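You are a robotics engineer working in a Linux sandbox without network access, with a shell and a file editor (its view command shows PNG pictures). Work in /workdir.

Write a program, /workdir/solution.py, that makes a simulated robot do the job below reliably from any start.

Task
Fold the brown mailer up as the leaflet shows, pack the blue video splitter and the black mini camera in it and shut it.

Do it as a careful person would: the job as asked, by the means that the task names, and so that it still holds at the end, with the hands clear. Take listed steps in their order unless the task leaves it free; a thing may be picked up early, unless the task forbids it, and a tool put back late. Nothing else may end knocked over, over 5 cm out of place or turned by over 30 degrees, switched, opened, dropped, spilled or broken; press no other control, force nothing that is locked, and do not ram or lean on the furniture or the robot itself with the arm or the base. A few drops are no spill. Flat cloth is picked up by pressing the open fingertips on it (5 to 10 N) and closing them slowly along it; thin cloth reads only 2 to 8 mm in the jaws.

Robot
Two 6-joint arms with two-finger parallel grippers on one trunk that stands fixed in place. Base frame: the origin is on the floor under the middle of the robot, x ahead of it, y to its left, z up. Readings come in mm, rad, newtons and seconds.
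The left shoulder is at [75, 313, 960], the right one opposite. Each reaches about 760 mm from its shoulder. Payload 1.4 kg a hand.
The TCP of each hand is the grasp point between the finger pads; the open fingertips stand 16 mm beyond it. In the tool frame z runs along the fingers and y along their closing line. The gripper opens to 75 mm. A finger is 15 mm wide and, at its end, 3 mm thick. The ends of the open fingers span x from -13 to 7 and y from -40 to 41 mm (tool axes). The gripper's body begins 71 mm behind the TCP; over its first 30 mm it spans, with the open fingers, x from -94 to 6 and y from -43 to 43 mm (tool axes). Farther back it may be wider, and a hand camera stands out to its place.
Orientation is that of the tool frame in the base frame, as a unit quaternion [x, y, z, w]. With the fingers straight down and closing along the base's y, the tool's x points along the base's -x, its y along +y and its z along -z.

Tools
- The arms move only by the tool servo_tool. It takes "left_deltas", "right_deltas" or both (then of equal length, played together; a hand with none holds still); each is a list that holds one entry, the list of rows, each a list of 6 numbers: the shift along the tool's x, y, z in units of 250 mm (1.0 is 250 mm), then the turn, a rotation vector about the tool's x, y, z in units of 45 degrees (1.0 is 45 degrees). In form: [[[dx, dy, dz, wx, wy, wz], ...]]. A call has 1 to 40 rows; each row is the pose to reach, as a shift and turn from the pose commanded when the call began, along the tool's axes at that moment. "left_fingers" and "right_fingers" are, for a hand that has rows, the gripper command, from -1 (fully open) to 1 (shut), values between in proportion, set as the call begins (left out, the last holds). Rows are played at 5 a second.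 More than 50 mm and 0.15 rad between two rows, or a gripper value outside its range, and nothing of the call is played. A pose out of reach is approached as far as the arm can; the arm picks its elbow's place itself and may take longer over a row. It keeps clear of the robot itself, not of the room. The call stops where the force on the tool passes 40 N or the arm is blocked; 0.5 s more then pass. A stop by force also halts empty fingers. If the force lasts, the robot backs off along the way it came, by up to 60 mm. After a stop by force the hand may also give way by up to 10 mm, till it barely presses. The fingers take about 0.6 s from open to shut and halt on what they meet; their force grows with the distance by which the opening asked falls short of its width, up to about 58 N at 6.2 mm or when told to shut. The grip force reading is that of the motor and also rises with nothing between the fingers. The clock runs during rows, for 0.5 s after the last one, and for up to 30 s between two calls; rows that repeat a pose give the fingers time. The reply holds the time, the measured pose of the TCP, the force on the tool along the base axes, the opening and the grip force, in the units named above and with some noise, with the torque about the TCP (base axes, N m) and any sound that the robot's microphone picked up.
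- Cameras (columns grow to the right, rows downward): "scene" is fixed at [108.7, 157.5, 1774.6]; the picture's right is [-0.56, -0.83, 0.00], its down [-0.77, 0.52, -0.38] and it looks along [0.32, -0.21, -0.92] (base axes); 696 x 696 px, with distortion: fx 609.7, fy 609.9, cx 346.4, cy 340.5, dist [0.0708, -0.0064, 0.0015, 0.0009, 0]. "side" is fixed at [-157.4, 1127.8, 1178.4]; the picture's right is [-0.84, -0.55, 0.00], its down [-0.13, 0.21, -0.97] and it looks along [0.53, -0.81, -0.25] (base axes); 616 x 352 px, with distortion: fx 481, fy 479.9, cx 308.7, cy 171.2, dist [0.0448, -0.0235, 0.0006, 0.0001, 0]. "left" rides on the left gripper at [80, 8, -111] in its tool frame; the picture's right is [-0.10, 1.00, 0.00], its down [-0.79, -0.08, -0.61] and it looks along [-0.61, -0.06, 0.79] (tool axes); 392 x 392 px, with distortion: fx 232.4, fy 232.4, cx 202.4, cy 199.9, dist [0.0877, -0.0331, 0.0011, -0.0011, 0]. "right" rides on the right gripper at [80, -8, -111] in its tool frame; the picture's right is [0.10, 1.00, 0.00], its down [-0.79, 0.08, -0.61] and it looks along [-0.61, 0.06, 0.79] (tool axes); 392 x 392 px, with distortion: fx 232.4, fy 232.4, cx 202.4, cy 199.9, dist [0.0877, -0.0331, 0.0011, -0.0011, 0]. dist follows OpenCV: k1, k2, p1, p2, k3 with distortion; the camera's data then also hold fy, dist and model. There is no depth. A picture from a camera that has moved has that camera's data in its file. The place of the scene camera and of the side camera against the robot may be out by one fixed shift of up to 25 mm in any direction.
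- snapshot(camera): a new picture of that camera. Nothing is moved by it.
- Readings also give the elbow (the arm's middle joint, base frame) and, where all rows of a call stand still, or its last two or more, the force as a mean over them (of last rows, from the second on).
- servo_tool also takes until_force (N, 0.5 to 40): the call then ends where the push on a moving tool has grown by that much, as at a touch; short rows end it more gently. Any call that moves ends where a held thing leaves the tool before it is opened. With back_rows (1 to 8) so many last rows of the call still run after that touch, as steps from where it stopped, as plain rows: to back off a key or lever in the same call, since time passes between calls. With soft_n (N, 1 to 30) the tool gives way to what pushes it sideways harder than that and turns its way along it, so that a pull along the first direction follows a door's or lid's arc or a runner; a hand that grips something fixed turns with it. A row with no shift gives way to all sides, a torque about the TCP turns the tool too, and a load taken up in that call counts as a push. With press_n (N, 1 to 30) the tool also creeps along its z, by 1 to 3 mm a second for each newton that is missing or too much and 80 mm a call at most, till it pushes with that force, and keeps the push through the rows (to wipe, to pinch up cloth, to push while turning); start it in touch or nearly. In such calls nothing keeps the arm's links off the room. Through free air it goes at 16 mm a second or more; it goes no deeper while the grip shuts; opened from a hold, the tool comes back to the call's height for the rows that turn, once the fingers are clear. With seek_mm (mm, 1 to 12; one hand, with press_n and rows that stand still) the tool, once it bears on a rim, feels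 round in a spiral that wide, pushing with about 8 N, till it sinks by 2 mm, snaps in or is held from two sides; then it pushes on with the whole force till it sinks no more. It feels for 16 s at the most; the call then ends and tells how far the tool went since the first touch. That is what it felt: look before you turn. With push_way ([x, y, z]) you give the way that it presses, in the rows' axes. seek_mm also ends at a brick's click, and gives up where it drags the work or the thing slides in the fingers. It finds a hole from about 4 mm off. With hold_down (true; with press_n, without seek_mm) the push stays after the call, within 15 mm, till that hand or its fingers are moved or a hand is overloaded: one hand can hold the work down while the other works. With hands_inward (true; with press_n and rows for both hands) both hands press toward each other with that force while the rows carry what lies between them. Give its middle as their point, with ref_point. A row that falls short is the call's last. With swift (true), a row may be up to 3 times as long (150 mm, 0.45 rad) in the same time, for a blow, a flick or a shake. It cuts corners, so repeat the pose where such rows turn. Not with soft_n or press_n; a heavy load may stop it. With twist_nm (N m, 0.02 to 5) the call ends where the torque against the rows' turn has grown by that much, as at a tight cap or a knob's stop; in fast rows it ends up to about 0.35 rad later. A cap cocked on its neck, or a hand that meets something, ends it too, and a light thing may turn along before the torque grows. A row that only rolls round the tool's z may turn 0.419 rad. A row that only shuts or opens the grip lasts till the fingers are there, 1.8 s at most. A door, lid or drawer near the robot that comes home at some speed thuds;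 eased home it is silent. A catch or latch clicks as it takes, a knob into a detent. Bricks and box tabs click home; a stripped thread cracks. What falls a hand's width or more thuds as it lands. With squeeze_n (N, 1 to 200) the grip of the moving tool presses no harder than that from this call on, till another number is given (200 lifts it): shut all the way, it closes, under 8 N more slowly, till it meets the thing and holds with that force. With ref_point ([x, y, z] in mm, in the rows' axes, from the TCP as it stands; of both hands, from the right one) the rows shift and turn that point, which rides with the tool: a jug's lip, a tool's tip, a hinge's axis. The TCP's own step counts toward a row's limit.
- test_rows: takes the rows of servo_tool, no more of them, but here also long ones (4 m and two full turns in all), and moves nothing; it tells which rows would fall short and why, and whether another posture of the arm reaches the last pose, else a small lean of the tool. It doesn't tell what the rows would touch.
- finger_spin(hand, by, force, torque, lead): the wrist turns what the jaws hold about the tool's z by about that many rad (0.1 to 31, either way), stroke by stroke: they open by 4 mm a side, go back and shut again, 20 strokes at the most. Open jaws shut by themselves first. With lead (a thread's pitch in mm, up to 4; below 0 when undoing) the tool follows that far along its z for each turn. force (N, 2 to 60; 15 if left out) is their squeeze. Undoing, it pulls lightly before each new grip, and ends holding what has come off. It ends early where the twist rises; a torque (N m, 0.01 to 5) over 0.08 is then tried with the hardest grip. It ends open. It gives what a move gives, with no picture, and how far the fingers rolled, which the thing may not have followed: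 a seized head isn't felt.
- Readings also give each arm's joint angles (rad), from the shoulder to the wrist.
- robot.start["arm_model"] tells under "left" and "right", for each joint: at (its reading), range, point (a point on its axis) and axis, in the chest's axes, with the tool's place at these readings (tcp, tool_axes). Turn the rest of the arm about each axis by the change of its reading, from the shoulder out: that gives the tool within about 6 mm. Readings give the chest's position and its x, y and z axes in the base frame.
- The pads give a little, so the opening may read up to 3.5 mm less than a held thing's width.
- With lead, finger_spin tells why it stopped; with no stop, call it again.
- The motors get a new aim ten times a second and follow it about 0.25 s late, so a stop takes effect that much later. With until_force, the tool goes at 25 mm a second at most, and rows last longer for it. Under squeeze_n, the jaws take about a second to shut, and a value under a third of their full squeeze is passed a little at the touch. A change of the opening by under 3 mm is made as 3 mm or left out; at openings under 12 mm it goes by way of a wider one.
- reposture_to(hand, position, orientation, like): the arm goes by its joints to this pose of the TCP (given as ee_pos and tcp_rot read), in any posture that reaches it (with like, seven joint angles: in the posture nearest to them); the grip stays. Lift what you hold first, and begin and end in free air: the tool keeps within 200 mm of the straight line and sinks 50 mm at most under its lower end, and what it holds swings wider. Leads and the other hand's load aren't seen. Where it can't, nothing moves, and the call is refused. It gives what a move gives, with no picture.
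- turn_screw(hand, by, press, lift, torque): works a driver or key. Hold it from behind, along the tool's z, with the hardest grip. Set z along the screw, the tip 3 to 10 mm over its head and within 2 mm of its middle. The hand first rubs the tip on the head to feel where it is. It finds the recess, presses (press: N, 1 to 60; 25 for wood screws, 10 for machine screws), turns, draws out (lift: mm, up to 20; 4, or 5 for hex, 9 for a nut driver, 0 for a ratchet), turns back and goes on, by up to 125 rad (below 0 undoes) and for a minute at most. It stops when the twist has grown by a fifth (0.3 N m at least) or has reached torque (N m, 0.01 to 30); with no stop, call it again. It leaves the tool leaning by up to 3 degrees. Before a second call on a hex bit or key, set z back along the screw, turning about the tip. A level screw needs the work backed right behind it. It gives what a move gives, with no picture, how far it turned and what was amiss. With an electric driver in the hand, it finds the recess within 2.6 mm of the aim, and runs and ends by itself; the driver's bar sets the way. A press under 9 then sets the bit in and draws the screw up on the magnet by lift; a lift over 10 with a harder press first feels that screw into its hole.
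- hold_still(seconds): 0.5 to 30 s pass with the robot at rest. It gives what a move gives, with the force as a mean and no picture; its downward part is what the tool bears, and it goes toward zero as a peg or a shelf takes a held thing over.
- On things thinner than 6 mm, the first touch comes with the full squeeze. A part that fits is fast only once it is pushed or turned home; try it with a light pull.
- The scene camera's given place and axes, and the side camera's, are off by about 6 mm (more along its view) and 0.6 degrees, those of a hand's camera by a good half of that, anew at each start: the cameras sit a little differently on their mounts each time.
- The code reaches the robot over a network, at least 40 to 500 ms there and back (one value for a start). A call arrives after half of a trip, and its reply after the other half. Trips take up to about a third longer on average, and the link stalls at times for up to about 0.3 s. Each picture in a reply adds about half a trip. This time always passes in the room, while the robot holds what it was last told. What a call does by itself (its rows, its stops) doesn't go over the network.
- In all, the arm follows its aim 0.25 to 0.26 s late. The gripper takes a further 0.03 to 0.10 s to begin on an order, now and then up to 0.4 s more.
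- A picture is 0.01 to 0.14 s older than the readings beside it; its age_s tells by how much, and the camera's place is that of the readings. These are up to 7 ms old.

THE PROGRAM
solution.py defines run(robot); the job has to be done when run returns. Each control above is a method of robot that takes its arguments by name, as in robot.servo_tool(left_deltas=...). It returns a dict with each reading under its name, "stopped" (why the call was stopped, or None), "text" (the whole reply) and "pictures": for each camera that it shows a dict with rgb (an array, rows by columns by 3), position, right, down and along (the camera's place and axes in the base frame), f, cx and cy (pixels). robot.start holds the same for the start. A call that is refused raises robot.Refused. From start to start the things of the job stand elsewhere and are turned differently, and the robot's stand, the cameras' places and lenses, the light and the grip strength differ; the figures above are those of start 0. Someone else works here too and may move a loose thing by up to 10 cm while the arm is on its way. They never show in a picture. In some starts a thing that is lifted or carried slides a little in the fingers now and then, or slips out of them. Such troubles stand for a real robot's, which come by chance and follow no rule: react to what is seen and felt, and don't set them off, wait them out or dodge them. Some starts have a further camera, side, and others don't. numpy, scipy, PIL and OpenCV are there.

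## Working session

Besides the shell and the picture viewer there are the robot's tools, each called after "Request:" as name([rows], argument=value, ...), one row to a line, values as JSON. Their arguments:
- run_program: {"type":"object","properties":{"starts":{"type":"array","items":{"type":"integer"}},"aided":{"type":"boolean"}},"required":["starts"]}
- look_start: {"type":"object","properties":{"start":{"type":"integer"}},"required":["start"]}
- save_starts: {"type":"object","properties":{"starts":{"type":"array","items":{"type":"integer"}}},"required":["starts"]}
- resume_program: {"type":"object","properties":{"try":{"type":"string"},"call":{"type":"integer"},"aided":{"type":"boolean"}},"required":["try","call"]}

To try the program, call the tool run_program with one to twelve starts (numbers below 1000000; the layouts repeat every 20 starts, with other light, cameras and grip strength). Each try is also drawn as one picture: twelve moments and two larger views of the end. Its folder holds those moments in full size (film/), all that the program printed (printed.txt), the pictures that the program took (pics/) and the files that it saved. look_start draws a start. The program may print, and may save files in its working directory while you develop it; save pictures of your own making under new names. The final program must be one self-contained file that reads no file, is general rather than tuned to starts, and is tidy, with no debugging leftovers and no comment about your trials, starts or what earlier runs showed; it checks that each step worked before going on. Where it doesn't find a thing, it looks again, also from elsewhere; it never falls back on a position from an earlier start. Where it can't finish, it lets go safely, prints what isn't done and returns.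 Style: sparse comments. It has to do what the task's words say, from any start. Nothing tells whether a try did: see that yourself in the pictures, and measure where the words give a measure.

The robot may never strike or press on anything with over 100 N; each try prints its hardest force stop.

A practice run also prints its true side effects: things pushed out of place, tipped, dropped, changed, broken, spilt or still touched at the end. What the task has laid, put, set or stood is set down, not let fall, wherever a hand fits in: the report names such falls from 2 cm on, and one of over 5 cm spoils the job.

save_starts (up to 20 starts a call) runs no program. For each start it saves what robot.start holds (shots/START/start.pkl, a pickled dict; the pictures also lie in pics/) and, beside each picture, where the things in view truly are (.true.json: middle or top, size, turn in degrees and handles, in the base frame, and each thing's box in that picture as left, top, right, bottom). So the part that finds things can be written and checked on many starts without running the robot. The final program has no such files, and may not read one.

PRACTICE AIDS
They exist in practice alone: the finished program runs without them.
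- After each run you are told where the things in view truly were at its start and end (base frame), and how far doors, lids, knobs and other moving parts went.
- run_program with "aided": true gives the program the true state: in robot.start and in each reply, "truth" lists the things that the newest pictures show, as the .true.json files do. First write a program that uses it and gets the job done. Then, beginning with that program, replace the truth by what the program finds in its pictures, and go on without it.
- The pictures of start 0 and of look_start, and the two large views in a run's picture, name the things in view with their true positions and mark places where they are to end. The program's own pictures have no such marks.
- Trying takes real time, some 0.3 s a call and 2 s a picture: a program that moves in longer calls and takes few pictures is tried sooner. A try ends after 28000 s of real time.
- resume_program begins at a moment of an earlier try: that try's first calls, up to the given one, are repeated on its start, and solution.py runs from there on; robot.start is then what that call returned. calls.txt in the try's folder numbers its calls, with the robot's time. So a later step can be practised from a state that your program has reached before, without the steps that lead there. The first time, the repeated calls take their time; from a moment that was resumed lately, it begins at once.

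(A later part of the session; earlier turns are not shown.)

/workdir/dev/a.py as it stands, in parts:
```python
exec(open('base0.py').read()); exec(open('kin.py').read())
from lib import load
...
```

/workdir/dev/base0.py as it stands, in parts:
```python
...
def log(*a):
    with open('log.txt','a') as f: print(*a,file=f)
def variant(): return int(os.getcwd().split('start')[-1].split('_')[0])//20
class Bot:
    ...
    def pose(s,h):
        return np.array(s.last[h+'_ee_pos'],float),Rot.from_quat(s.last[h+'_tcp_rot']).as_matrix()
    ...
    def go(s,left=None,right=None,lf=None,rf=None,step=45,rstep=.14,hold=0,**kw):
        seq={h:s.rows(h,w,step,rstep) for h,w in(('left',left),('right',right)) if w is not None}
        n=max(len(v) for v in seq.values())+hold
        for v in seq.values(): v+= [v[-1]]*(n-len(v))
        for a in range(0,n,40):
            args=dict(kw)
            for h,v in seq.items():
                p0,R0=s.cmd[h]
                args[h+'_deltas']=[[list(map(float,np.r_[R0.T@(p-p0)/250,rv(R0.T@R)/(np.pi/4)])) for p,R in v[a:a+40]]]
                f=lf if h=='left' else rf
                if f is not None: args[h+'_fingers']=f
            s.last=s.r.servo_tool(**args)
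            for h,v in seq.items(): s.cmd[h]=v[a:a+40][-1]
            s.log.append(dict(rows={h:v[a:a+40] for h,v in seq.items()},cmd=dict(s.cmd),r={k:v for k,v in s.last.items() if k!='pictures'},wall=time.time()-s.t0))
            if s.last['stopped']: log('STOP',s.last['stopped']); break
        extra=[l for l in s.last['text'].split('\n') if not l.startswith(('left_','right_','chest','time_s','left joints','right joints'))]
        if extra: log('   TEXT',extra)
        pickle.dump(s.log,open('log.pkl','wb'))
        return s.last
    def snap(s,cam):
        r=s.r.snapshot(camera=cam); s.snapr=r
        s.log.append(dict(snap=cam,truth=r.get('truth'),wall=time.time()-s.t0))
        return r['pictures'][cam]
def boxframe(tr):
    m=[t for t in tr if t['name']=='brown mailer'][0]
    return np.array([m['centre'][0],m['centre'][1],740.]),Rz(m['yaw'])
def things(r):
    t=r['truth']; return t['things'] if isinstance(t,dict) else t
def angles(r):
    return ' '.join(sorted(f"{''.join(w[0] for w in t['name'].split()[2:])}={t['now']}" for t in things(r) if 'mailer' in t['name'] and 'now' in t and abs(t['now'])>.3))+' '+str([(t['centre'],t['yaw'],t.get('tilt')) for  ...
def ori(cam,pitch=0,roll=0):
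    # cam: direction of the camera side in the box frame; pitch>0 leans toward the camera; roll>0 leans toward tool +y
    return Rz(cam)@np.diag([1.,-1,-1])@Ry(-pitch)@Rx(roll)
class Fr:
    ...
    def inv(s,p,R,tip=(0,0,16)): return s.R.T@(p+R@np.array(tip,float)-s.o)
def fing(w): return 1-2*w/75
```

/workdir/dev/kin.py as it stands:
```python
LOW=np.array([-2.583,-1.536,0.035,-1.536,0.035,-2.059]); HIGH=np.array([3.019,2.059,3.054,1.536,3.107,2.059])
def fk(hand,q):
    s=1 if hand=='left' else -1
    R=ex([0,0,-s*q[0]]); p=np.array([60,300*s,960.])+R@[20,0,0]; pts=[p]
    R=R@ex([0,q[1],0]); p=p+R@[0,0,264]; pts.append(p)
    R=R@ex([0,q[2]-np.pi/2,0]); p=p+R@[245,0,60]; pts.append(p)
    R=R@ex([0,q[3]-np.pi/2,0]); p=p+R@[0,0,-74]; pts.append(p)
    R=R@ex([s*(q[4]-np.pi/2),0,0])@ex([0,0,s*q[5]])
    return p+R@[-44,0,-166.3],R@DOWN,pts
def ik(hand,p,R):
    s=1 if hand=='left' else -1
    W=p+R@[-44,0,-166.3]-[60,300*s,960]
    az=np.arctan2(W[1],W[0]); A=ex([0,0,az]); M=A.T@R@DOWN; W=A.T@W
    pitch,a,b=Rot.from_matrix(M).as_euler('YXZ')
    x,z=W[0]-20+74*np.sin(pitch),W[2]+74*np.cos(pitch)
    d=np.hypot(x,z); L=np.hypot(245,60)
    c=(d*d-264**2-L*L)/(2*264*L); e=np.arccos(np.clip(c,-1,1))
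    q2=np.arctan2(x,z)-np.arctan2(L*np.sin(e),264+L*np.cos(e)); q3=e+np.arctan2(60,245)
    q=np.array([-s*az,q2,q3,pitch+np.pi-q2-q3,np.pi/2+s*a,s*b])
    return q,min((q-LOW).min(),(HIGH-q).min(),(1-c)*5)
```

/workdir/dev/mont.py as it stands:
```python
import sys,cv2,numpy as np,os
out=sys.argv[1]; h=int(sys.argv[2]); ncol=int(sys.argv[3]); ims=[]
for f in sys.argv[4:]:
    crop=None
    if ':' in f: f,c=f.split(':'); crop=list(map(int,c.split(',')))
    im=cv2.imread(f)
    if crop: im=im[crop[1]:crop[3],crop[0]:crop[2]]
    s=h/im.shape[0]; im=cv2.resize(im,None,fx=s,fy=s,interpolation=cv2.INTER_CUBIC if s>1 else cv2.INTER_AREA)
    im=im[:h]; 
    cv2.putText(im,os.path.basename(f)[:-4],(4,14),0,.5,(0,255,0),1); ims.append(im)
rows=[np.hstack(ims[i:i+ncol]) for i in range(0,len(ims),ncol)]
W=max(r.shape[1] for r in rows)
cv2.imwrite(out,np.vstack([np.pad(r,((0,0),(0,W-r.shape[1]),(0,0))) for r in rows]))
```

```bash
cd /workdir; for R in $(ls -d runs/* | tail -4); do echo $R; ls -l --time-style=full-iso $R/solution.py $R/log.txt | awk '{print $7,$9}'; cut -c1-220 $R/log.txt; done
```

```text
runs/004_start0
01:32:26.457824514 runs/004_start0/log.txt
01:30:52.252311323 runs/004_start0/solution.py
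land 5.4 cmd [-259.5   -0.    -8. ] tip [-263.8    0.9    0.8] F [ 0.5 -1.1  2.4]  [([388.0, 78.0, 741.0], -107.0, 0)]
push 7.3 cmd [-227.5   -0.    -3. ] tip [-248.7    5.6    1.4] F [-7.2  1.2  2.5]  [([388.0, 78.0, 741.0], -107.0, 0)]
rise 9.9 cmd [-227.5   -0.    12. ] tip [-248.7    4.3    2.5] F [-3.8 -0.7 -0.1]  [([388.0, 78.0, 741.0], -107.0, 0)]
rise 11.6 cmd [-227.5   -0.    24. ] tip [-229.3   -3.3   16.7] F [-0.3  1.1 -1.1]  [([388.0, 78.0, 741.0], -107.0, 0)]
a60 14.2 cmd [-171.2    0.   111.6] tip [-171.9   -2.4  108.5] F [-2.6  3.4 -0.2]  [([388.0, 78.0, 741.0], -107.0, 0)]
a20 16.3 cmd [-226.9   -0.    45.3] tip [-227.8    0.2   48.5] F [ 3.3 -5.   1.9]  [([388.0, 78.0, 741.0], -107.0, 0)]
a90 19.0 cmd [-108.     0.   128.5] tip [-108.4   -0.6  124.9] F [-0.   2.2  0.6]  [([388.0, 78.0, 741.0], -107.0, 0)]
a25 21.6 cmd [-222.6    0.    55.5] tip [-223.7   -0.6   58.1] F [ 2.8 -3.9  0.1]  [([388.0, 78.0, 741.0], -107.0, 0)]
   TEXT ['left hand out of reach, approached as far as the arm can: row 12 (row 12: the arm would meet the other arm; short by 9.0 mm and 0.035 rad)']
a130 24.9 cmd [-26.7  -0.   98.9] tip [-74.7  -2.3 125. ] F [-0.6 -4.2  0.4]  [([388.0, 78.0, 741.0], -107.0, 0)]
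a90 28.1 cmd [-108.     0.   128.5] tip [-159.8    2.6  141.4] F [ 2.1 -5.3 -1.2]  [([388.0, 78.0, 741.0], -107.0, 0)]
a45 30.2 cmd [-197.4   -0.    91.4] tip [-241.9    4.4   89. ] F [ 3.3 -4.5  0.5]  [([388.0, 78.0, 741.0], -107.0, 0)]
wait 34.0 cmd [-197.4   -0.    91.4] tip [-242.6    4.7   89.1] F [ 3.  -3.   0.1]  [([388.0, 79.0, 741.0], -107.0, 0)]
[5, 8, 16, 18, 24, 28, 32, 37, 43, 51, 58, 67, 70, 73, 78, 84]
runs/004_start20
01:32:16.774062286 runs/004_start20/log.txt
01:30:53.441244163 runs/004_start20/solution.py
STOP stopped in row 4 (left hand): the force on the tool passed its limit at 44 N (the readings are from after the stop); the commanded pose is now the measured one
   TEXT ['stops so far: 1, the hardest at 44 N', 'stopped in row 4 (left hand): the force on the tool passed its limit at 44 N (the readings are from after the stop); the commanded pose is now the measured one']
land 6.2 cmd [ -70. -137.   -8.] tip [ -70.3 -135.6    2.1] F [ 1.1 -1.5  3.3]  [([388.0, 80.0, 741.0], -107.0, 0)]
STOP stopped in row 5 (left hand): the force on the tool passed its limit at 54 N (the readings are from after the stop); the commanded pose is now the measured one
   TEXT ['stops so far: 2, the hardest at 54 N', 'stopped in row 5 (left hand): the force on the tool passed its limit at 54 N (the readings are from after the stop); the commanded pose is now the measured one']
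push 7.9 cmd [ -70. -105.   -3.] tip [ -69.8 -133.1    3.2] F [ 1.2 -0.7  3.7]  [([388.0, 80.0, 741.0], -107.0, 0)]
   TEXT ['stops so far: 2, the hardest at 54 N']
rise 10.8 cmd [ -70. -105.   12.] tip [ -71.2 -137.4   14.2] F [ 0.6  0.2 -2.9]  [([388.0, 80.0, 741.0], -107.0, 0)]
   TEXT ['stops so far: 2, the hardest at 54 N']
rise 12.6 cmd [ -70. -105.   24.] tip [ -71.4 -136.7   26.4] F [ 0.2 -0.4 -2.2]  [([388.0, 80.0, 741.0], -107.0, 0)]
   TEXT ['stops so far: 2, the hardest at 54 N']
a60 14.8 cmd [-70.  -85.5  47.9] tip [ -70.1 -115.1   52.4] F [-0.6 -2.1  0.3]  [([388.0, 80.0, 741.0], -107.0, 0)]
   TEXT ['stops so far: 2, the hardest at 54 N']
a20 16.2 cmd [ -70.  -108.8   20.1] tip [ -71.7 -136.9   25.5] F [-0.9  3.6 -2.3]  [([388.0, 80.0, 741.0], -107.0, 0)]
   TEXT ['stops so far: 2, the hardest at 54 N']
a90 18.4 cmd [-70. -59.  55.] tip [-70.3 -88.9  59.1] F [ 0.7 -4.   0.1]  [([389.0, 80.0, 741.0], -107.0, 0)]
   TEXT ['stops so far: 2, the hardest at 54 N']
a25 20.3 cmd [ -70.  -107.    24.4] tip [ -70.4 -136.2   28.6] F [-1.1  3.4  0.3]  [([389.0, 80.0, 741.0], -107.0, 0)]
   TEXT ['stops so far: 2, the hardest at 54 N']
a140 23.1 cmd [-70.  -18.4  36.1] tip [-70.9 -47.8  41.9] F [-0.6 -5.5  0.1]  [([389.0, 80.0, 741.0], -107.0, 0)]
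   TEXT ['stops so far: 2, the hardest at 54 N']
a90 26.2 cmd [-70. -59.  55.] tip [-70.9 -88.   57.1] F [ 1.1  3.7 -0.5]  [([389.0, 80.0, 741.0], -107.0, 0)]
   TEXT ['stops so far: 2, the hardest at 54 N']
a45 28.0 cmd [-70.  -96.5  39.5] tip [ -71.2 -125.    43.1] F [ 0.3  3.3 -0.3]  [([389.0, 80.0, 741.0], -107.0, 0)]
wait 32.0 cmd [-70.  -96.5  39.5] tip [ -71.1 -125.4   42.9] F [-0.   1.5 -0.1]  [([389.0, 80.0, 741.0], -107.0, 0)]
[6, 11, 16, 18, 24, 29, 33, 37, 40, 46, 52, 59, 61, 64, 69, 74]
runs/004_start40
01:31:37.493597312 runs/004_start40/log.txt
01:30:52.490957014 runs/004_start40/solution.py
   TEXT ["right hand out of reach, approached as far as the arm can: row 3 (row 3: the arm would meet the robot's body; short by 11.0 mm and 0.0 rad)"]
land 4.6 cmd [-169.  -88.   -8.] tip [-170.8  -85.7    0.6] F [ 0.5 -1.1  5.5]  [([388.0, 78.0, 741.0], -107.0, 0)]
push 6.2 cmd [-137.  -88.   -3.] tip [-135.5  -88.     0.9] F [0.4 0.2 1.1]  [([383.0, 60.0, 742.0], -103.0, 0)]
rise 8.2 cmd [-137.  -88.   12.] tip [-135.7  -86.6    9.6] F [ 0.1  1.7 -0.9]  [([383.0, 60.0, 742.0], -103.0, 0)]
rise 9.6 cmd [-137.  -88.   24.] tip [-134.9  -88.    22.4] F [-1.5  1.6 -0.3]  [([383.0, 60.0, 742.0], -103.0, 0)]
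a60 11.2 cmd [-124.5  -88.    35.8] tip [-124.6  -87.4   35.2] F [-0.2  1.9 -1.1]  [([383.0, 60.0, 742.0], -103.0, 0)]
a20 12.2 cmd [-141.6  -88.    15.3] tip [-141.7  -86.2   18.4] F [ 1.7 -2.3  1.5]  [([383.0, 60.0, 742.0], -103.0, 0)]
a90 13.8 cmd [-105.  -88.   41.] tip [-105.2  -87.7   40.4] F [-0.8  2.  -1.2]  [([383.0, 60.0, 742.0], -103.0, 0)]
a25 15.2 cmd [-140.3  -88.    18.5] tip [-139.9  -87.4   19.8] F [ 1.5 -2.8  1.3]  [([383.0, 60.0, 742.0], -103.0, 0)]
   TEXT ['left hand out of reach, approached as far as the arm can: row 7 (row 7: the arm would meet the other arm; short by 3.0 mm and 0.035 rad)']
a150 17.2 cmd [-71.2 -88.   21.5] tip [-72.5 -88.3  26.5] F [-1.2 -2.2  0.9]  [([383.0, 60.0, 742.0], -103.0, 0)]
a90 18.8 cmd [-105.  -88.   41.] tip [-106.8  -88.5   41.7] F [ 1.4  2.8 -1.9]  [([383.0, 60.0, 742.0], -103.0, 0)]
a45 20.0 cmd [-132.6  -88.    29.6] tip [-135.6  -87.6   32.7] F [ 1.  -2.3  0.5]  [([383.0, 60.0, 742.0], -103.0, 0)]
wait 23.6 cmd [-132.6  -88.    29.6] tip [-135.8  -87.4   32.7] F [ 0.8 -1.5  0.7]  [([383.0, 60.0, 742.0], -103.0, 0)]
[5, 7, 10, 13, 16, 19, 20, 22, 23, 27, 29, 32, 35, 37, 38, 40]
runs/004_start60
01:31:33.917006374 runs/004_start60/log.txt
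01:30:53.639612875 runs/004_start60/solution.py
   TEXT ['left hand out of reach, approached as far as the arm can: row 5 (row 5: joint 4 at its end (1 is at the shoulder); short by 6.0 mm and 0.0 rad)']
land 3.2 cmd [-166.5  197.    -8. ] tip [-147.3  109.4   94.1] F [-0.7  4.5  0.1]  [([388.0, 78.0, 741.0], -107.0, 0)]
push 4.9 cmd [-134.5  197.    -3. ] tip [-116.5  111.7   92.1] F [-0.2 -0.5 -2.4]  [([388.0, 78.0, 741.0], -107.0, 0)]
rise 6.9 cmd [-134.5  197.    12. ] tip [-115.9  117.5  119.5] F [ 0.2 -5.2 -0.1]  [([388.0, 78.0, 741.0], -107.0, 0)]
rise 8.3 cmd [-134.5  197.    24. ] tip [-114.9  118.8  134.4] F [-0.  -4.  -0.6]  [([388.0, 78.0, 741.0], -107.0, 0)]
   TEXT ['left hand out of reach, approached as far as the arm can: row 1 (row 1: joint 4 at its end (1 is at the shoulder); short by 3.0 mm and 0.0 rad)']
a60 9.3 cmd [-119.  197.   41.] tip [-108.5  118.2  140.5] F [-0.7 -2.   0.7]  [([388.0, 78.0, 741.0], -107.0, 0)]
a20 10.3 cmd [-138.8  197.    17.4] tip [-128.   110.3  106.1] F [-0.3  7.1 -0.5]  [([388.0, 78.0, 741.0], -107.0, 0)]
a90 11.6 cmd [-96.5 197.   47. ] tip [-85.7 119.3 145.1] F [-0.4 -1.3  0.4]  [([388.0, 78.0, 741.0], -107.0, 0)]
a25 12.8 cmd [-137.3  197.    21. ] tip [-126.6  111.5  110.9] F [-0.3  7.9  0.8]  [([388.0, 78.0, 741.0], -107.0, 0)]
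a150 14.7 cmd [-57.5 197.   24.5] tip [-50.1 119.1 107.1] F [ 0.3  8.3 -0.5]  [([388.0, 78.0, 741.0], -107.0, 0)]
a90 16.2 cmd [-96.5 197.   47. ] tip [-84.1 118.9 141.8] F [-0.1 -3.6  0.6]  [([388.0, 78.0, 741.0], -107.0, 0)]
a45 17.3 cmd [-128.3  197.    33.8] tip [-116.2  112.3  117.6] F [1.2 7.7 0. ]  [([388.0, 78.0, 741.0], -107.0, 0)]
wait 20.9 cmd [-128.3  197.    33.8] tip [-116.9  112.3  117.8] F [-0.9  1.7 -0.8]  [([388.0, 78.0, 741.0], -107.0, 0)]
[3, 5, 7, 9, 12, 15, 17, 18, 20, 22, 24, 28, 29, 31, 33, 35]
```

```bash
cd /workdir; ls runs/004_start0/pics/*.png runs/004_start20/pics/*.png runs/004_start20/film | xargs -n1 basename | tr '\n' ' '; P=runs/004_start0/pics; Q=runs/004_start20/pics; python3 dev/mont.py v/m.png 480 4 $P/004_left.png:130,90,330,290 $P/007_left.png:130,90,330,290 $Q/004_left.png $(ls $Q/*side.png | tail -1) runs/004_start20/film/02*.png runs/004_start40/pics/004_left.png:130,90,330,290
```

```text
000_left.png 000_right.png 000_scene.png 000_side.png 005_left.png 009_left.png 017_left.png 018_side.png 000_left.png 000_right.png 000_scene.png 000_side.png 005_left.png 009_left.png 016_left.png 018_side.png film: 00_0s.png 01_6s.png 02_6s.png 03_13s.png 04_13s.png 05_18s.png 06_18s.png 07_24s.png 08_24s.png 09_32s.png 10_32s.png 11_32s.png [ WARN:0@0.009] global loadsave.cpp:275 findDecoder imread_('runs/004_start0/pics/004_left.png'): can't open/read file: check file path/integrity
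Traceback (most recent call last):
  File "/workdir/dev/mont.py", line 7, in <module>
    if crop: im=im[crop[1]:crop[3],crop[0]:crop[2]]
                ~~^^^^^^^^^^^^^^^^^^^^^^^^^^^^^^^^^
TypeError: 'NoneType' object is not subscriptable
```

View /workdir/v/m.png

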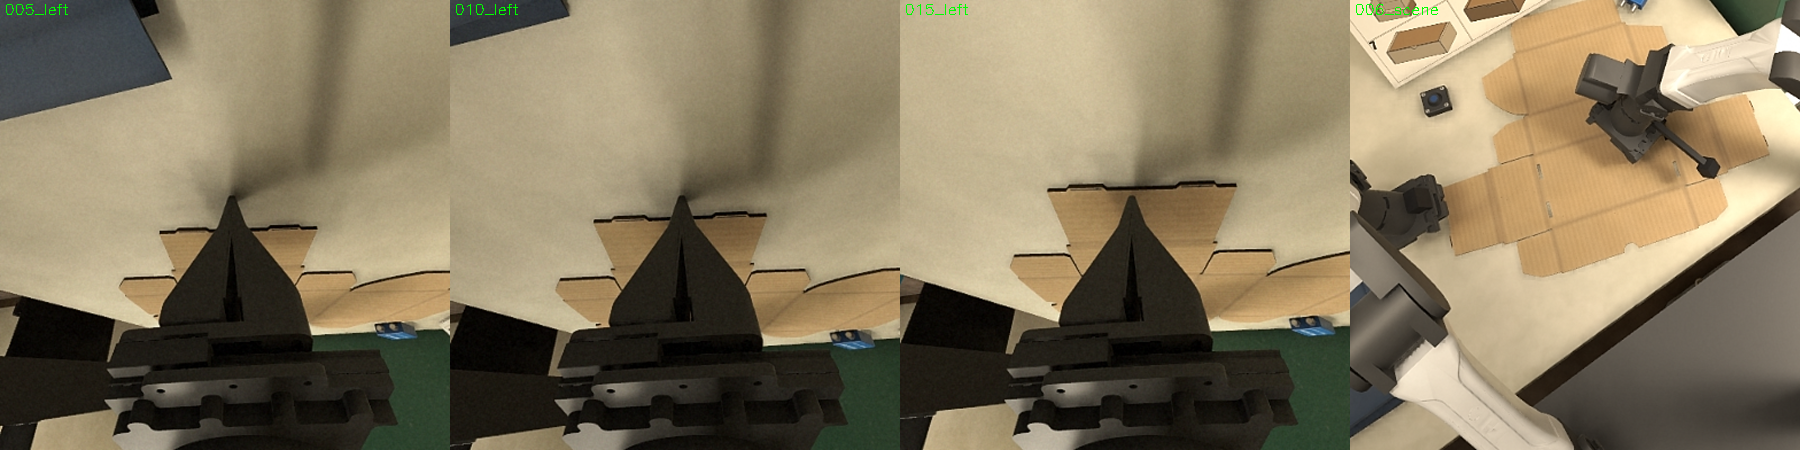

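```bash
cd /workdir; P=runs/004_start0/pics; Q=runs/004_start20/pics; python3 dev/mont.py v/m.png 480 3 $P/005_left.png:150,100,310,260 $P/009_left.png:150,100,310,260 $Q/005_left.png:100,100,260,260 runs/004_start20/film/02*.png runs/004_start40/pics/005_left.png:150,100,310,260 $P/018_side.png:200,30,480,290
```

```text
(no output)
```

View /workdir/v/m.png

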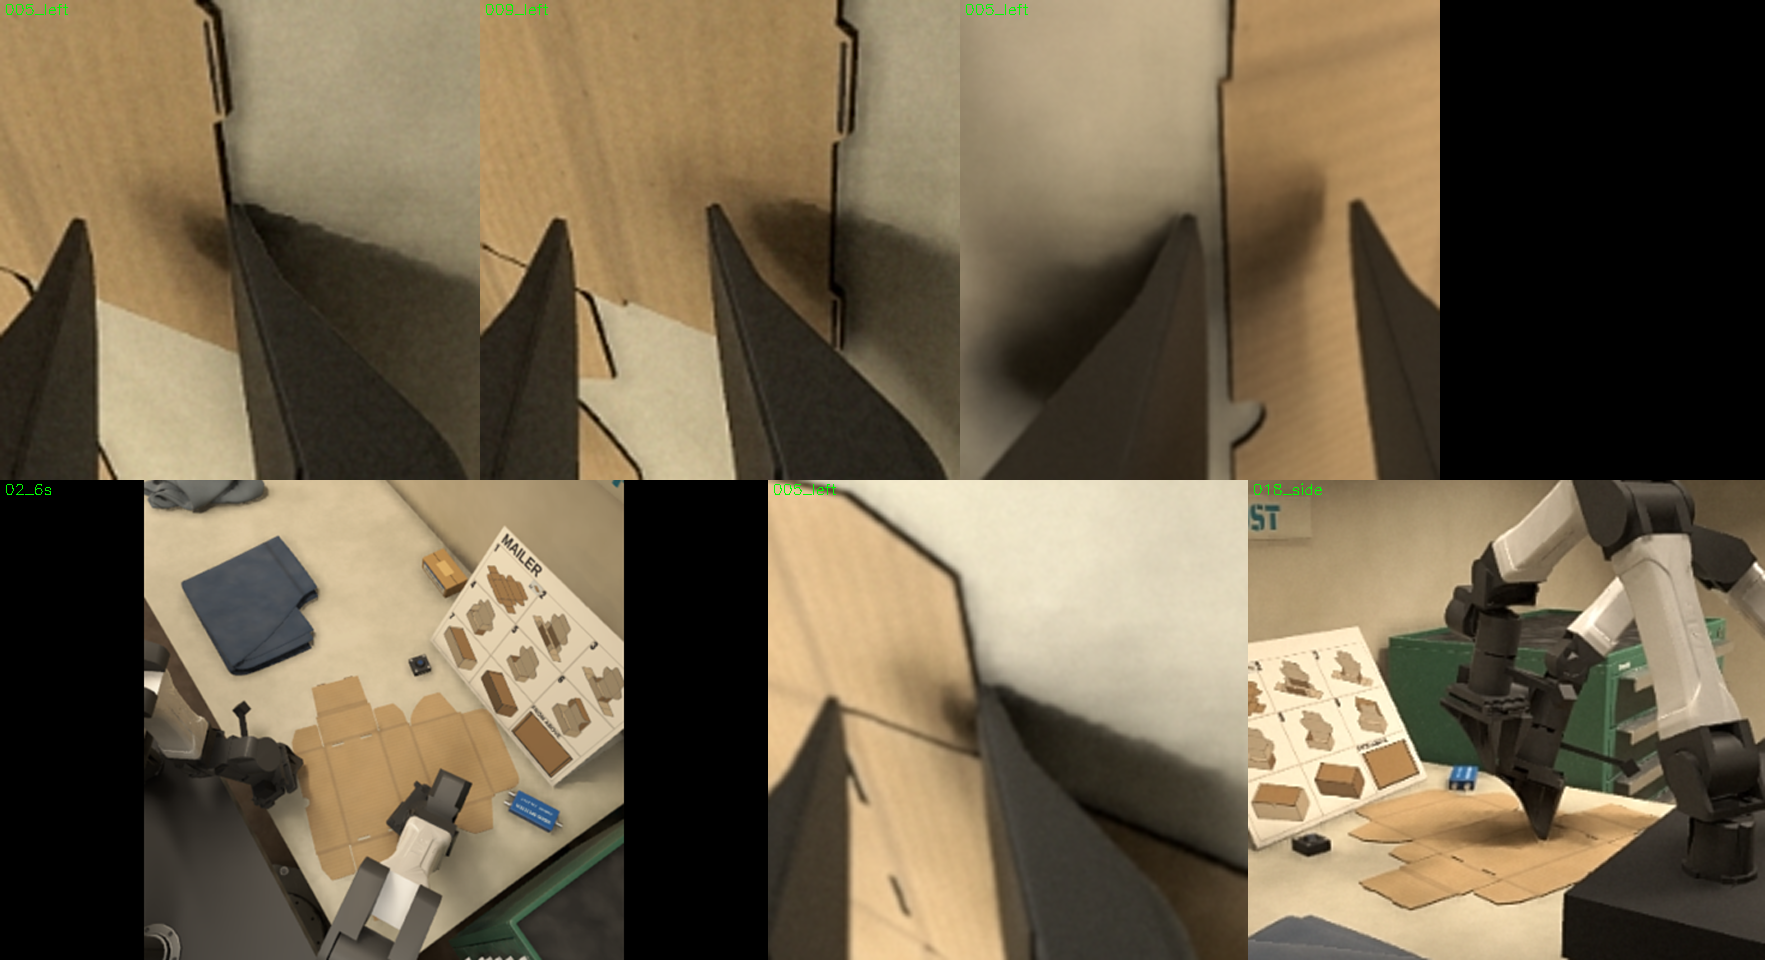

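```bash
cd /workdir/dev; python3 - <<'E'
s=open('base0.py').read()
s=s.replace("""            if s.last['stopped']: log('STOP',s.last['stopped']); break
""","""            if s.last['stopped'] or 'out of reach' in s.last['text']:
                for h in seq:
                    if h in (s.last['stopped'] or '') or h+' hand out of' in s.last['text']: s.cmd[h]=s.pose(h)
                break
""").replace("'left joints','right joints'","'left joints','right joints','stops so far'")
open('base0.py','w').write(s)
E
cat > e4.py <<'E'
def run(robot):
    b=Bot(robot); V=variant()%4
    OR=ori(-60,10,-15); hold=(60,0)
    tests=[[(-90,0,0,30),(-90,0,12,30),(-90,0,25,30)],
           [(0-70,0,0,0),(-90,-10,20,30),(-90,15,10,30)],
           [(180,0,0,0),(180,-8,0,0),(180,8,0,0)],
           [(-90,0,55,40),(-90,0,-10,30),(-90,25,25,30)]][V]
    B=Fr(*boxframe(things(robot.start)))
    b.go(right=[B(*hold,150,OR),B(*hold,20,OR),B(*hold,-22,OR)],left=[B(-265,0,100,ori(*tests[0][:3]))],rf=1)
    for cam,pitch,roll,w in tests:
        B=Fr(*boxframe(things(b.last)))
        O=ori(cam,pitch,roll); tip=(0,w/2+2 if w else 0,16)
        def rep(tag): log(tag,b.last['time_s'],'cmd',B.inv(*b.cmd['left'],tip),'tip',B.inv(*b.pose('left'),tip),'F',B.R.T@b.last['left_ft_force'],angles(b.last))
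        log('TEST',cam,pitch,roll,w)
        P=lambda u,z:B(u,0,z,O,tip)
        b.go(left=[P(-262,40),P(-262,15),P(-262,-7)],lf=fing(w))
        b.go(left=[P(-222,-7),P(-222,-2)],step=12); rep('push')
        b.snap('left')
        for z in (8,14,22):
            b.go(left=[P(-222,z)],step=3); rep('rise')
        b.go(left=[P(-280,30)])
E
cat base0.py kin.py e4.py > ../solution.py; cat > ../show.sh <<'E'
cd /workdir; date; N=$(ls runs | tail -1 | cut -d_ -f1); for R in $(ls -d runs/${N}_*); do echo "== $R"; cut -c1-${1:-200} $R/log.txt; done
E
```

```text
(no output)
```

Request:
run_program(starts=[0,20,40,60], aided=true)

```text
start 0: the program ran to its end; ended at 34 s after 22 calls; force stops 0; side effects: post box is still touched; picture: runs/005_start0/film.png
truly, at the start (base frame, mm): brown mailer middle [388.0, 78.0, 741.0], turned -107.0 degrees; blue video splitter middle [634.0, -148.0, 750.0], turned 117.0 degrees; brown mailer inside top [392.0, 77.0, 743.0], turned -107.0 degrees; black mini camera middle [640.0, 245.0, 751.0], turned -14.0 degrees; folded work shorts middle [408.0, 578.0, 764.0], turned -89.0 degrees; folded work shorts middle [402.0, 569.0, 748.0], turned -91.0 degrees; top tool cabinet drawer middle [551.0, -600.0, 872.0], slid to 0.0 (shut 0.0, open 375.0); second tool cabinet drawer middle [551.0, -600.0, 779.0], slid to 0.0 (shut 0.0, open 375.0); brown mailer left front ear middle [337.0, 230.0, 741.0], turned to -0.0 degrees (shut 90.0, open 0.0); brown mailer left inner wall middle [450.0, 286.0, 741.0], turned to 0.0 degrees (shut 90.0, open 0.0); brown mailer right inner wall middle [326.0, -129.0, 741.0], turned to 0.0 degrees (shut 90.0, open 0.0); brown mailer left wall top middle [439.0, 251.0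, 741.0], turned to 0.0 degrees (shut 90.0, open 0.0); brown mailer left outer wall middle [428.0, 215.0, 741.0], turned to -0.0 degrees (shut 90.0, open 0.0); brown mailer right wall top middle [337.0, -94.0, 741.0], turned to 0.0 degrees (shut 90.0, open 0.0); third tool cabinet drawer middle [551.0, -600.0, 685.0], slid to 0.0 (shut 0.0, open 375.0)
truly, at the end (base frame, mm): brown mailer middle [389.0, 80.0, 741.0], turned -107.0 degrees; blue video splitter middle [634.0, -148.0, 750.0], turned 117.0 degrees; brown mailer inside top [393.0, 79.0, 743.0], turned -107.0 degrees; black mini camera middle [640.0, 245.0, 751.0], turned -14.0 degrees; brown mailer left inner wall middle [451.0, 287.0, 743.0], turned to 0.9 degrees (shut 90.0, open 0.0); brown mailer right outer wall middle [348.0, -57.0, 741.0], turned to 0.0 degrees (shut 90.0, open 0.0); brown mailer left wall top middle [440.0, 252.0, 742.0], turned to 0.8 degrees (shut 90.0, open 0.0); brown mailer back wall middle [478.0, 53.0, 741.0], turned to 0.0 degrees (shut 90.0, open 0.0); brown mailer right back ear middle [439.0, -72.0, 742.0], turned to 0.0 degrees (shut 90.0, open 0.0); brown mailer front wall middle [300.0, 106.0, 742.0], turned to 0.0 degrees (shut 90.0, open 0.0); brown mailer right front ear middle [264.0, -20.0, 742.0], turned to 0.0 degrees (shut 90.0, open 0.0); brown mailer right wall top middle [338.0, -93.0, 742.0], turned to -0.0 degrees (shut 90.0, open 0.0); brown mailer left outer wall middle [430.0, 216.0, 741.0], turned to -0.0 degrees (shut 90.0, open 0.0); brown mailer right inner wall middle [327.0, -128.0, 742.0], turned to -0.0 degrees (shut 90.0, open 0.0); brown mailer left back ear middle [514.0, 179.0, 742.0], turned to 0.0 degrees (shut 90.0, open 0.0); brown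 mailer left front ear middle [339.0, 232.0, 742.0], turned to -0.0 degrees (shut 90.0, open 0.0)
truly, parts that move: top tool cabinet drawer slides from 0 (shut) to 375 (open) mm: 0 at the start, 0 to 0 on the way, 0 at the end; second tool cabinet drawer slides from 0 (shut) to 375 (open) mm: 0 at the start, 0 to 0 on the way, 0 at the end; brown mailer left front ear turns from 90 (shut) to 0 (open) degrees: -0 at the start, -0 to -0 on the way, -0 at the end; brown mailer left inner wall turns from 90 (shut) to 0 (open) degrees: 0 at the start, 0 to 2.4 on the way, 0.9 at the end; brown mailer right inner wall turns from 90 (shut) to 0 (open) degrees: 0 at the start, 0 to 0 on the way, -0 at the end; brown mailer left wall top turns from 90 (shut) to 0 (open) degrees: 0 at the start, -0.1 to 2.7 on the way, 0.8 at the end; brown mailer left outer wall turns from 90 (shut) to 0 (open) degrees: -0 at the start, -0 to 4 on the way, -0 at the end; brown mailer right wall top turns from 90 (shut) to 0 (open) degrees: 0 at the start, 0 to 0 on the way, -0 at the end

start 20: the program ran to its end; ended at 36 s after 22 calls; force stops 0; side effects: post box is still touched; picture: runs/005_start20/film.png
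truly, at the start (base frame, mm): brown mailer middle [388.0, 78.0, 741.0], turned -107.0 degrees; blue video splitter middle [634.0, -148.0, 750.0], turned 117.0 degrees; brown mailer inside top [392.0, 77.0, 743.0], turned -107.0 degrees; black mini camera middle [640.0, 245.0, 751.0], turned -14.0 degrees; brown mailer left front ear middle [337.0, 230.0, 741.0], turned to -0.0 degrees (shut 90.0, open 0.0); brown mailer front wall middle [299.0, 105.0, 741.0], turned to 0.0 degrees (shut 90.0, open 0.0); brown mailer left outer wall middle [428.0, 215.0, 741.0], turned to -0.0 degrees (shut 90.0, open 0.0); brown mailer left wall top middle [439.0, 251.0, 741.0], turned to 0.0 degrees (shut 90.0, open 0.0); top tool cabinet drawer middle [551.0, -600.0, 872.0], slid to 0.0 (shut 0.0, open 375.0); brown mailer left inner wall middle [450.0, 286.0, 741.0], turned to 0.0 degrees (shut 90.0, open 0.0); brown mailer right front ear middle [263.0, -21.0, 741.0], turned to -0.0 degrees (shut 90.0, open 0.0); second tool cabinet drawer middle [551.0, -600.0, 779.0], slid to 0.0 (shut 0.0, open 375.0); brown mailer left back ear middle [513.0, 178.0, 741.0], turned to 0.0 degrees (shut 90.0, open 0.0); brown mailer back wall middle [477.0, 52.0, 741.0], turned to -0.0 degrees (shut 90.0, open 0.0); brown mailer right outer wall middle [347.0, -58.0, 741.0], turned to -0.0 degrees (shut 90.0, open 0.0); brown mailer right inner wall middle [326.0, -129.0, 741.0], turned to 0.0 degrees (shut 90.0, open 0.0)
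truly, at the end (base frame, mm): brown mailer middle [389.0, 80.0, 741.0], turned -107.0 degrees; blue video splitter middle [634.0, -148.0, 750.0], turned 117.0 degrees; brown mailer inside top [393.0, 78.0, 743.0], turned -107.0 degrees; black mini camera middle [640.0, 245.0, 751.0], turned -14.0 degrees; brown mailer left inner wall middle [451.0, 287.0, 742.0], turned to 0.8 degrees (shut 90.0, open 0.0); brown mailer right outer wall middle [348.0, -57.0, 742.0], turned to 0.0 degrees (shut 90.0, open 0.0); brown mailer left wall top middle [440.0, 252.0, 742.0], turned to 0.6 degrees (shut 90.0, open 0.0); brown mailer back wall middle [478.0, 53.0, 741.0], turned to 0.0 degrees (shut 90.0, open 0.0); brown mailer front wall middle [300.0, 106.0, 742.0], turned to 0.0 degrees (shut 90.0, open 0.0); brown mailer right back ear middle [439.0, -72.0, 742.0], turned to 0.0 degrees (shut 90.0, open 0.0); brown mailer right front ear middle [264.0, -20.0, 742.0], turned to 0.0 degrees (shut 90.0, open 0.0); brown mailer right wall top middle [338.0, -93.0, 742.0], turned to -0.0 degrees (shut 90.0, open 0.0); brown mailer left outer wall middle [430.0, 216.0, 741.0], turned to -0.0 degrees (shut 90.0, open 0.0); brown mailer right inner wall middle [327.0, -128.0, 742.0], turned to -0.0 degrees (shut 90.0, open 0.0); brown mailer left front ear middle [339.0, 232.0, 742.0], turned to -0.0 degrees (shut 90.0, open 0.0); brown mailer left back ear middle [514.0, 179.0, 742.0], turned to 0.0 degrees (shut 90.0, open 0.0)
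truly, parts that move: brown mailer left front ear turns from 90 (shut) to 0 (open) degrees: -0 at the start, -0 to -0 on the way, -0 at the end; brown mailer front wall turns from 90 (shut) to 0 (open) degrees: 0 at the start, 0 to 0 on the way, 0 at the end; brown mailer left outer wall turns from 90 (shut) to 0 (open) degrees: -0 at the start, -0 to 4.4 on the way, -0 at the end; brown mailer left wall top turns from 90 (shut) to 0 (open) degrees: 0 at the start, -0.1 to 3.6 on the way, 0.6 at the end; top tool cabinet drawer slides from 0 (shut) to 375 (open) mm: 0 at the start, 0 to 0 on the way, 0 at the end; brown mailer left inner wall turns from 90 (shut) to 0 (open) degrees: 0 at the start, 0 to 3.3 on the way, 0.8 at the end; brown mailer right front ear turns from 90 (shut) to 0 (open) degrees: -0 at the start, -0 to -0 on the way, 0 at the end; second tool cabinet drawer slides from 0 (shut) to 375 (open) mm: 0 at the start, 0 to 0 on the way, 0 at the end

start 40: the program ran to its end; ended at 27 s after 22 calls; force stops 0; side effects: post box is still touched; picture: runs/005_start40/film.png
truly, at the start (base frame, mm): brown mailer middle [388.0, 78.0, 741.0], turned -107.0 degrees; blue video splitter middle [634.0, -148.0, 750.0], turned 117.0 degrees; brown mailer inside top [392.0, 77.0, 743.0], turned -107.0 degrees; black mini camera middle [640.0, 245.0, 751.0], turned -14.0 degrees; folded work shorts middle [408.0, 578.0, 764.0], turned -89.0 degrees; folded work shorts middle [402.0, 569.0, 748.0], turned -91.0 degrees; top tool cabinet drawer middle [551.0, -600.0, 872.0], slid to 0.0 (shut 0.0, open 375.0); second tool cabinet drawer middle [551.0, -600.0, 779.0], slid to 0.0 (shut 0.0, open 375.0); brown mailer left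 inner wall middle [450.0, 286.0, 741.0], turned to 0.0 degrees (shut 90.0, open 0.0); brown mailer right inner wall middle [326.0, -129.0, 741.0], turned to 0.0 degrees (shut 90.0, open 0.0); brown mailer left front ear middle [337.0, 230.0, 741.0], turned to -0.0 degrees (shut 90.0, open 0.0); brown mailer left wall top middle [439.0, 251.0, 741.0], turned to 0.0 degrees (shut 90.0, open 0.0); third tool cabinet drawer middle [551.0, -600.0, 685.0], slid to 0.0 (shut 0.0, open 375.0); brown mailer right wall top middle [337.0, -94.0, 741.0], turned to 0.0 degrees (shut 90.0, open 0.0); brown mailer left outer wall middle [428.0, 215.0, 741.0], turned to -0.0 degrees (shut 90.0, open 0.0); brown mailer right outer wall middle [347.0, -58.0, 741.0], turned to -0.0 degrees (shut 90.0, open 0.0)
truly, at the end (base frame, mm): brown mailer middle [389.0, 80.0, 741.0], turned -107.0 degrees; blue video splitter middle [634.0, -148.0, 750.0], turned 117.0 degrees; brown mailer inside top [393.0, 79.0, 743.0], turned -107.0 degrees; black mini camera middle [640.0, 245.0, 751.0], turned -14.0 degrees; brown mailer left inner wall middle [451.0, 287.0, 743.0], turned to 1.0 degrees (shut 90.0, open 0.0); brown mailer right outer wall middle [348.0, -57.0, 741.0], turned to 0.0 degrees (shut 90.0, open 0.0); brown mailer back wall middle [478.0, 53.0, 741.0], turned to 0.0 degrees (shut 90.0, open 0.0); brown mailer front wall middle [300.0, 106.0, 742.0], turned to 0.0 degrees (shut 90.0, open 0.0); brown mailer left wall top middle [440.0, 252.0, 742.0], turned to 0.9 degrees (shut 90.0, open 0.0); brown mailer right back ear middle [439.0, -72.0, 742.0], turned to 0.0 degrees (shut 90.0, open 0.0); brown mailer right front ear middle [264.0, -20.0, 742.0], turned to 0.0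 degrees (shut 90.0, open 0.0); brown mailer right wall top middle [338.0, -93.0, 742.0], turned to -0.0 degrees (shut 90.0, open 0.0); brown mailer left outer wall middle [430.0, 216.0, 741.0], turned to -0.0 degrees (shut 90.0, open 0.0); brown mailer right inner wall middle [327.0, -128.0, 742.0], turned to -0.0 degrees (shut 90.0, open 0.0); brown mailer left front ear middle [339.0, 232.0, 742.0], turned to -0.0 degrees (shut 90.0, open 0.0); brown mailer left back ear middle [514.0, 180.0, 742.0], turned to 0.0 degrees (shut 90.0, open 0.0)
truly, parts that move: top tool cabinet drawer slides from 0 (shut) to 375 (open) mm: 0 at the start, 0 to 0 on the way, 0 at the end; second tool cabinet drawer slides from 0 (shut) to 375 (open) mm: 0 at the start, 0 to 0 on the way, 0 at the end; brown mailer left inner wall turns from 90 (shut) to 0 (open) degrees: 0 at the start, 0 to 7.4 on the way, 1 at the end; brown mailer right inner wall turns from 90 (shut) to 0 (open) degrees: 0 at the start, 0 to 0 on the way, -0 at the end; brown mailer left front ear turns from 90 (shut) to 0 (open) degrees: -0 at the start, -0 to -0 on the way, -0 at the end; brown mailer left wall top turns from 90 (shut) to 0 (open) degrees: 0 at the start, -0.2 to 7.7 on the way, 0.9 at the end; third tool cabinet drawer slides from 0 (shut) to 375 (open) mm: 0 at the start, 0 to 0 on the way, 0 at the end; brown mailer right wall top turns from 90 (shut) to 0 (open) degrees: 0 at the start, 0 to 0 on the way, -0 at the end

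start 60: the program ran to its end; ended at 28 s after 22 calls; force stops 0; side effects: none; picture: runs/005_start60/film.png
truly, at the start (base frame, mm): brown mailer middle [388.0, 78.0, 741.0], turned -107.0 degrees; blue video splitter middle [634.0, -148.0, 750.0], turned 117.0 degrees; brown mailer inside top [392.0, 77.0, 743.0], turned -107.0 degrees; black mini camera middle [640.0, 245.0, 751.0], turned -14.0 degrees; brown mailer left front ear middle [337.0, 230.0, 741.0], turned to -0.0 degrees (shut 90.0, open 0.0); brown mailer left outer wall middle [428.0, 215.0, 741.0], turned to -0.0 degrees (shut 90.0, open 0.0); brown mailer front wall middle [299.0, 105.0, 741.0], turned to 0.0 degrees (shut 90.0, open 0.0); brown mailer left wall top middle [439.0, 251.0, 741.0], turned to 0.0 degrees (shut 90.0, open 0.0); top tool cabinet drawer middle [551.0, -600.0, 872.0], slid to 0.0 (shut 0.0, open 375.0); brown mailer left inner wall middle [450.0, 286.0, 741.0], turned to 0.0 degrees (shut 90.0, open 0.0); brown mailer left back ear middle [513.0, 178.0, 741.0], turned to 0.0 degrees (shut 90.0, open 0.0); brown mailer back wall middle [477.0, 52.0, 741.0], turned to -0.0 degrees (shut 90.0, open 0.0); second tool cabinet drawer middle [551.0, -600.0, 779.0], slid to 0.0 (shut 0.0, open 375.0); brown mailer right front ear middle [263.0, -21.0, 741.0], turned to -0.0 degrees (shut 90.0, open 0.0); brown mailer right outer wall middle [347.0, -58.0, 741.0], turned to -0.0 degrees (shut 90.0, open 0.0); brown mailer left lid wing middle [600.0, 143.0, 741.0], turned to 0.0 degrees (shut 90.0, open 0.0)
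truly, at the end (base frame, mm): brown mailer middle [385.0, 36.0, 742.0], turned -101.0 degrees; blue video splitter middle [636.0, -157.0, 750.0], turned 114.0 degrees; brown mailer inside top [389.0, 35.0, 743.0], turned -101.0 degrees; black mini camera middle [640.0, 245.0, 751.0], turned -14.0 degrees; brown mailer left inner wall middle [427.0, 248.0, 742.0], turned to 0.0 degrees (shut 90.0, open 0.0); brown mailer left wall top middle [420.0, 212.0, 742.0], turned to -0.0 degrees (shut 90.0, open 0.0); brown mailer left outer wall middle [413.0, 176.0, 742.0], turned to 0.0 degrees (shut 90.0, open 0.0); brown mailer right inner wall middle [343.0, -177.0, 742.0], turned to 0.0 degrees (shut 90.0, open 0.0); brown mailer left back ear middle [501.0, 147.0, 742.0], turned to 0.0 degrees (shut 90.0, open 0.0); brown mailer left front ear middle [321.0, 183.0, 742.0], turned to 0.0 degrees (shut 90.0, open 0.0); brown mailer right wall top middle [350.0, -141.0, 742.0], turned to 0.0 degrees (shut 90.0, open 0.0); brown mailer right outer wall middle [357.0, -104.0, 742.0], turned to 0.0 degrees (shut 90.0, open 0.0); brown mailer right back ear middle [449.0, -111.0, 742.0], turned to 0.0 degrees (shut 90.0, open 0.0); brown mailer right front ear middle [270.0, -75.0, 742.0], turned to 0.0 degrees (shut 90.0, open 0.0); brown mailer left lid wing middle [590.0, 120.0, 742.0], turned to 0.0 degrees (shut 90.0, open 0.0); brown mailer right lid wing middle [542.0, -120.0, 742.0], turned to 0.0 degrees (shut 90.0, open 0.0)
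truly, parts that move: brown mailer left front ear turns from 90 (shut) to 0 (open) degrees: -0 at the start, -0 to -0 on the way, 0 at the end; brown mailer left outer wall turns from 90 (shut) to 0 (open) degrees: -0 at the start, -0 to -0 on the way, 0 at the end; brown mailer front wall turns from 90 (shut) to 0 (open) degrees: 0 at the start, 0 to 0 on the way, 0 at the end; brown mailer left wall top turns from 90 (shut) to 0 (open) degrees: 0 at the start, -0.1 to 0 on the way, -0 at the end; top tool cabinet drawer slides from 0 (shut) to 375 (open) mm: 0 at the start, 0 to 0 on the way, 0 at the end; brown mailer left inner wall turns from 90 (shut) to 0 (open) degrees: 0 at the start, 0 to 0.1 on the way, 0 at the end; brown mailer left back ear turns from 90 (shut) to 0 (open) degrees: 0 at the start, 0 to 0 on the way, 0 at the end; brown mailer back wall turns from 90 (shut) to 0 (open) degrees: -0 at the start, -0 to -0 on the way, -0 at the end
```

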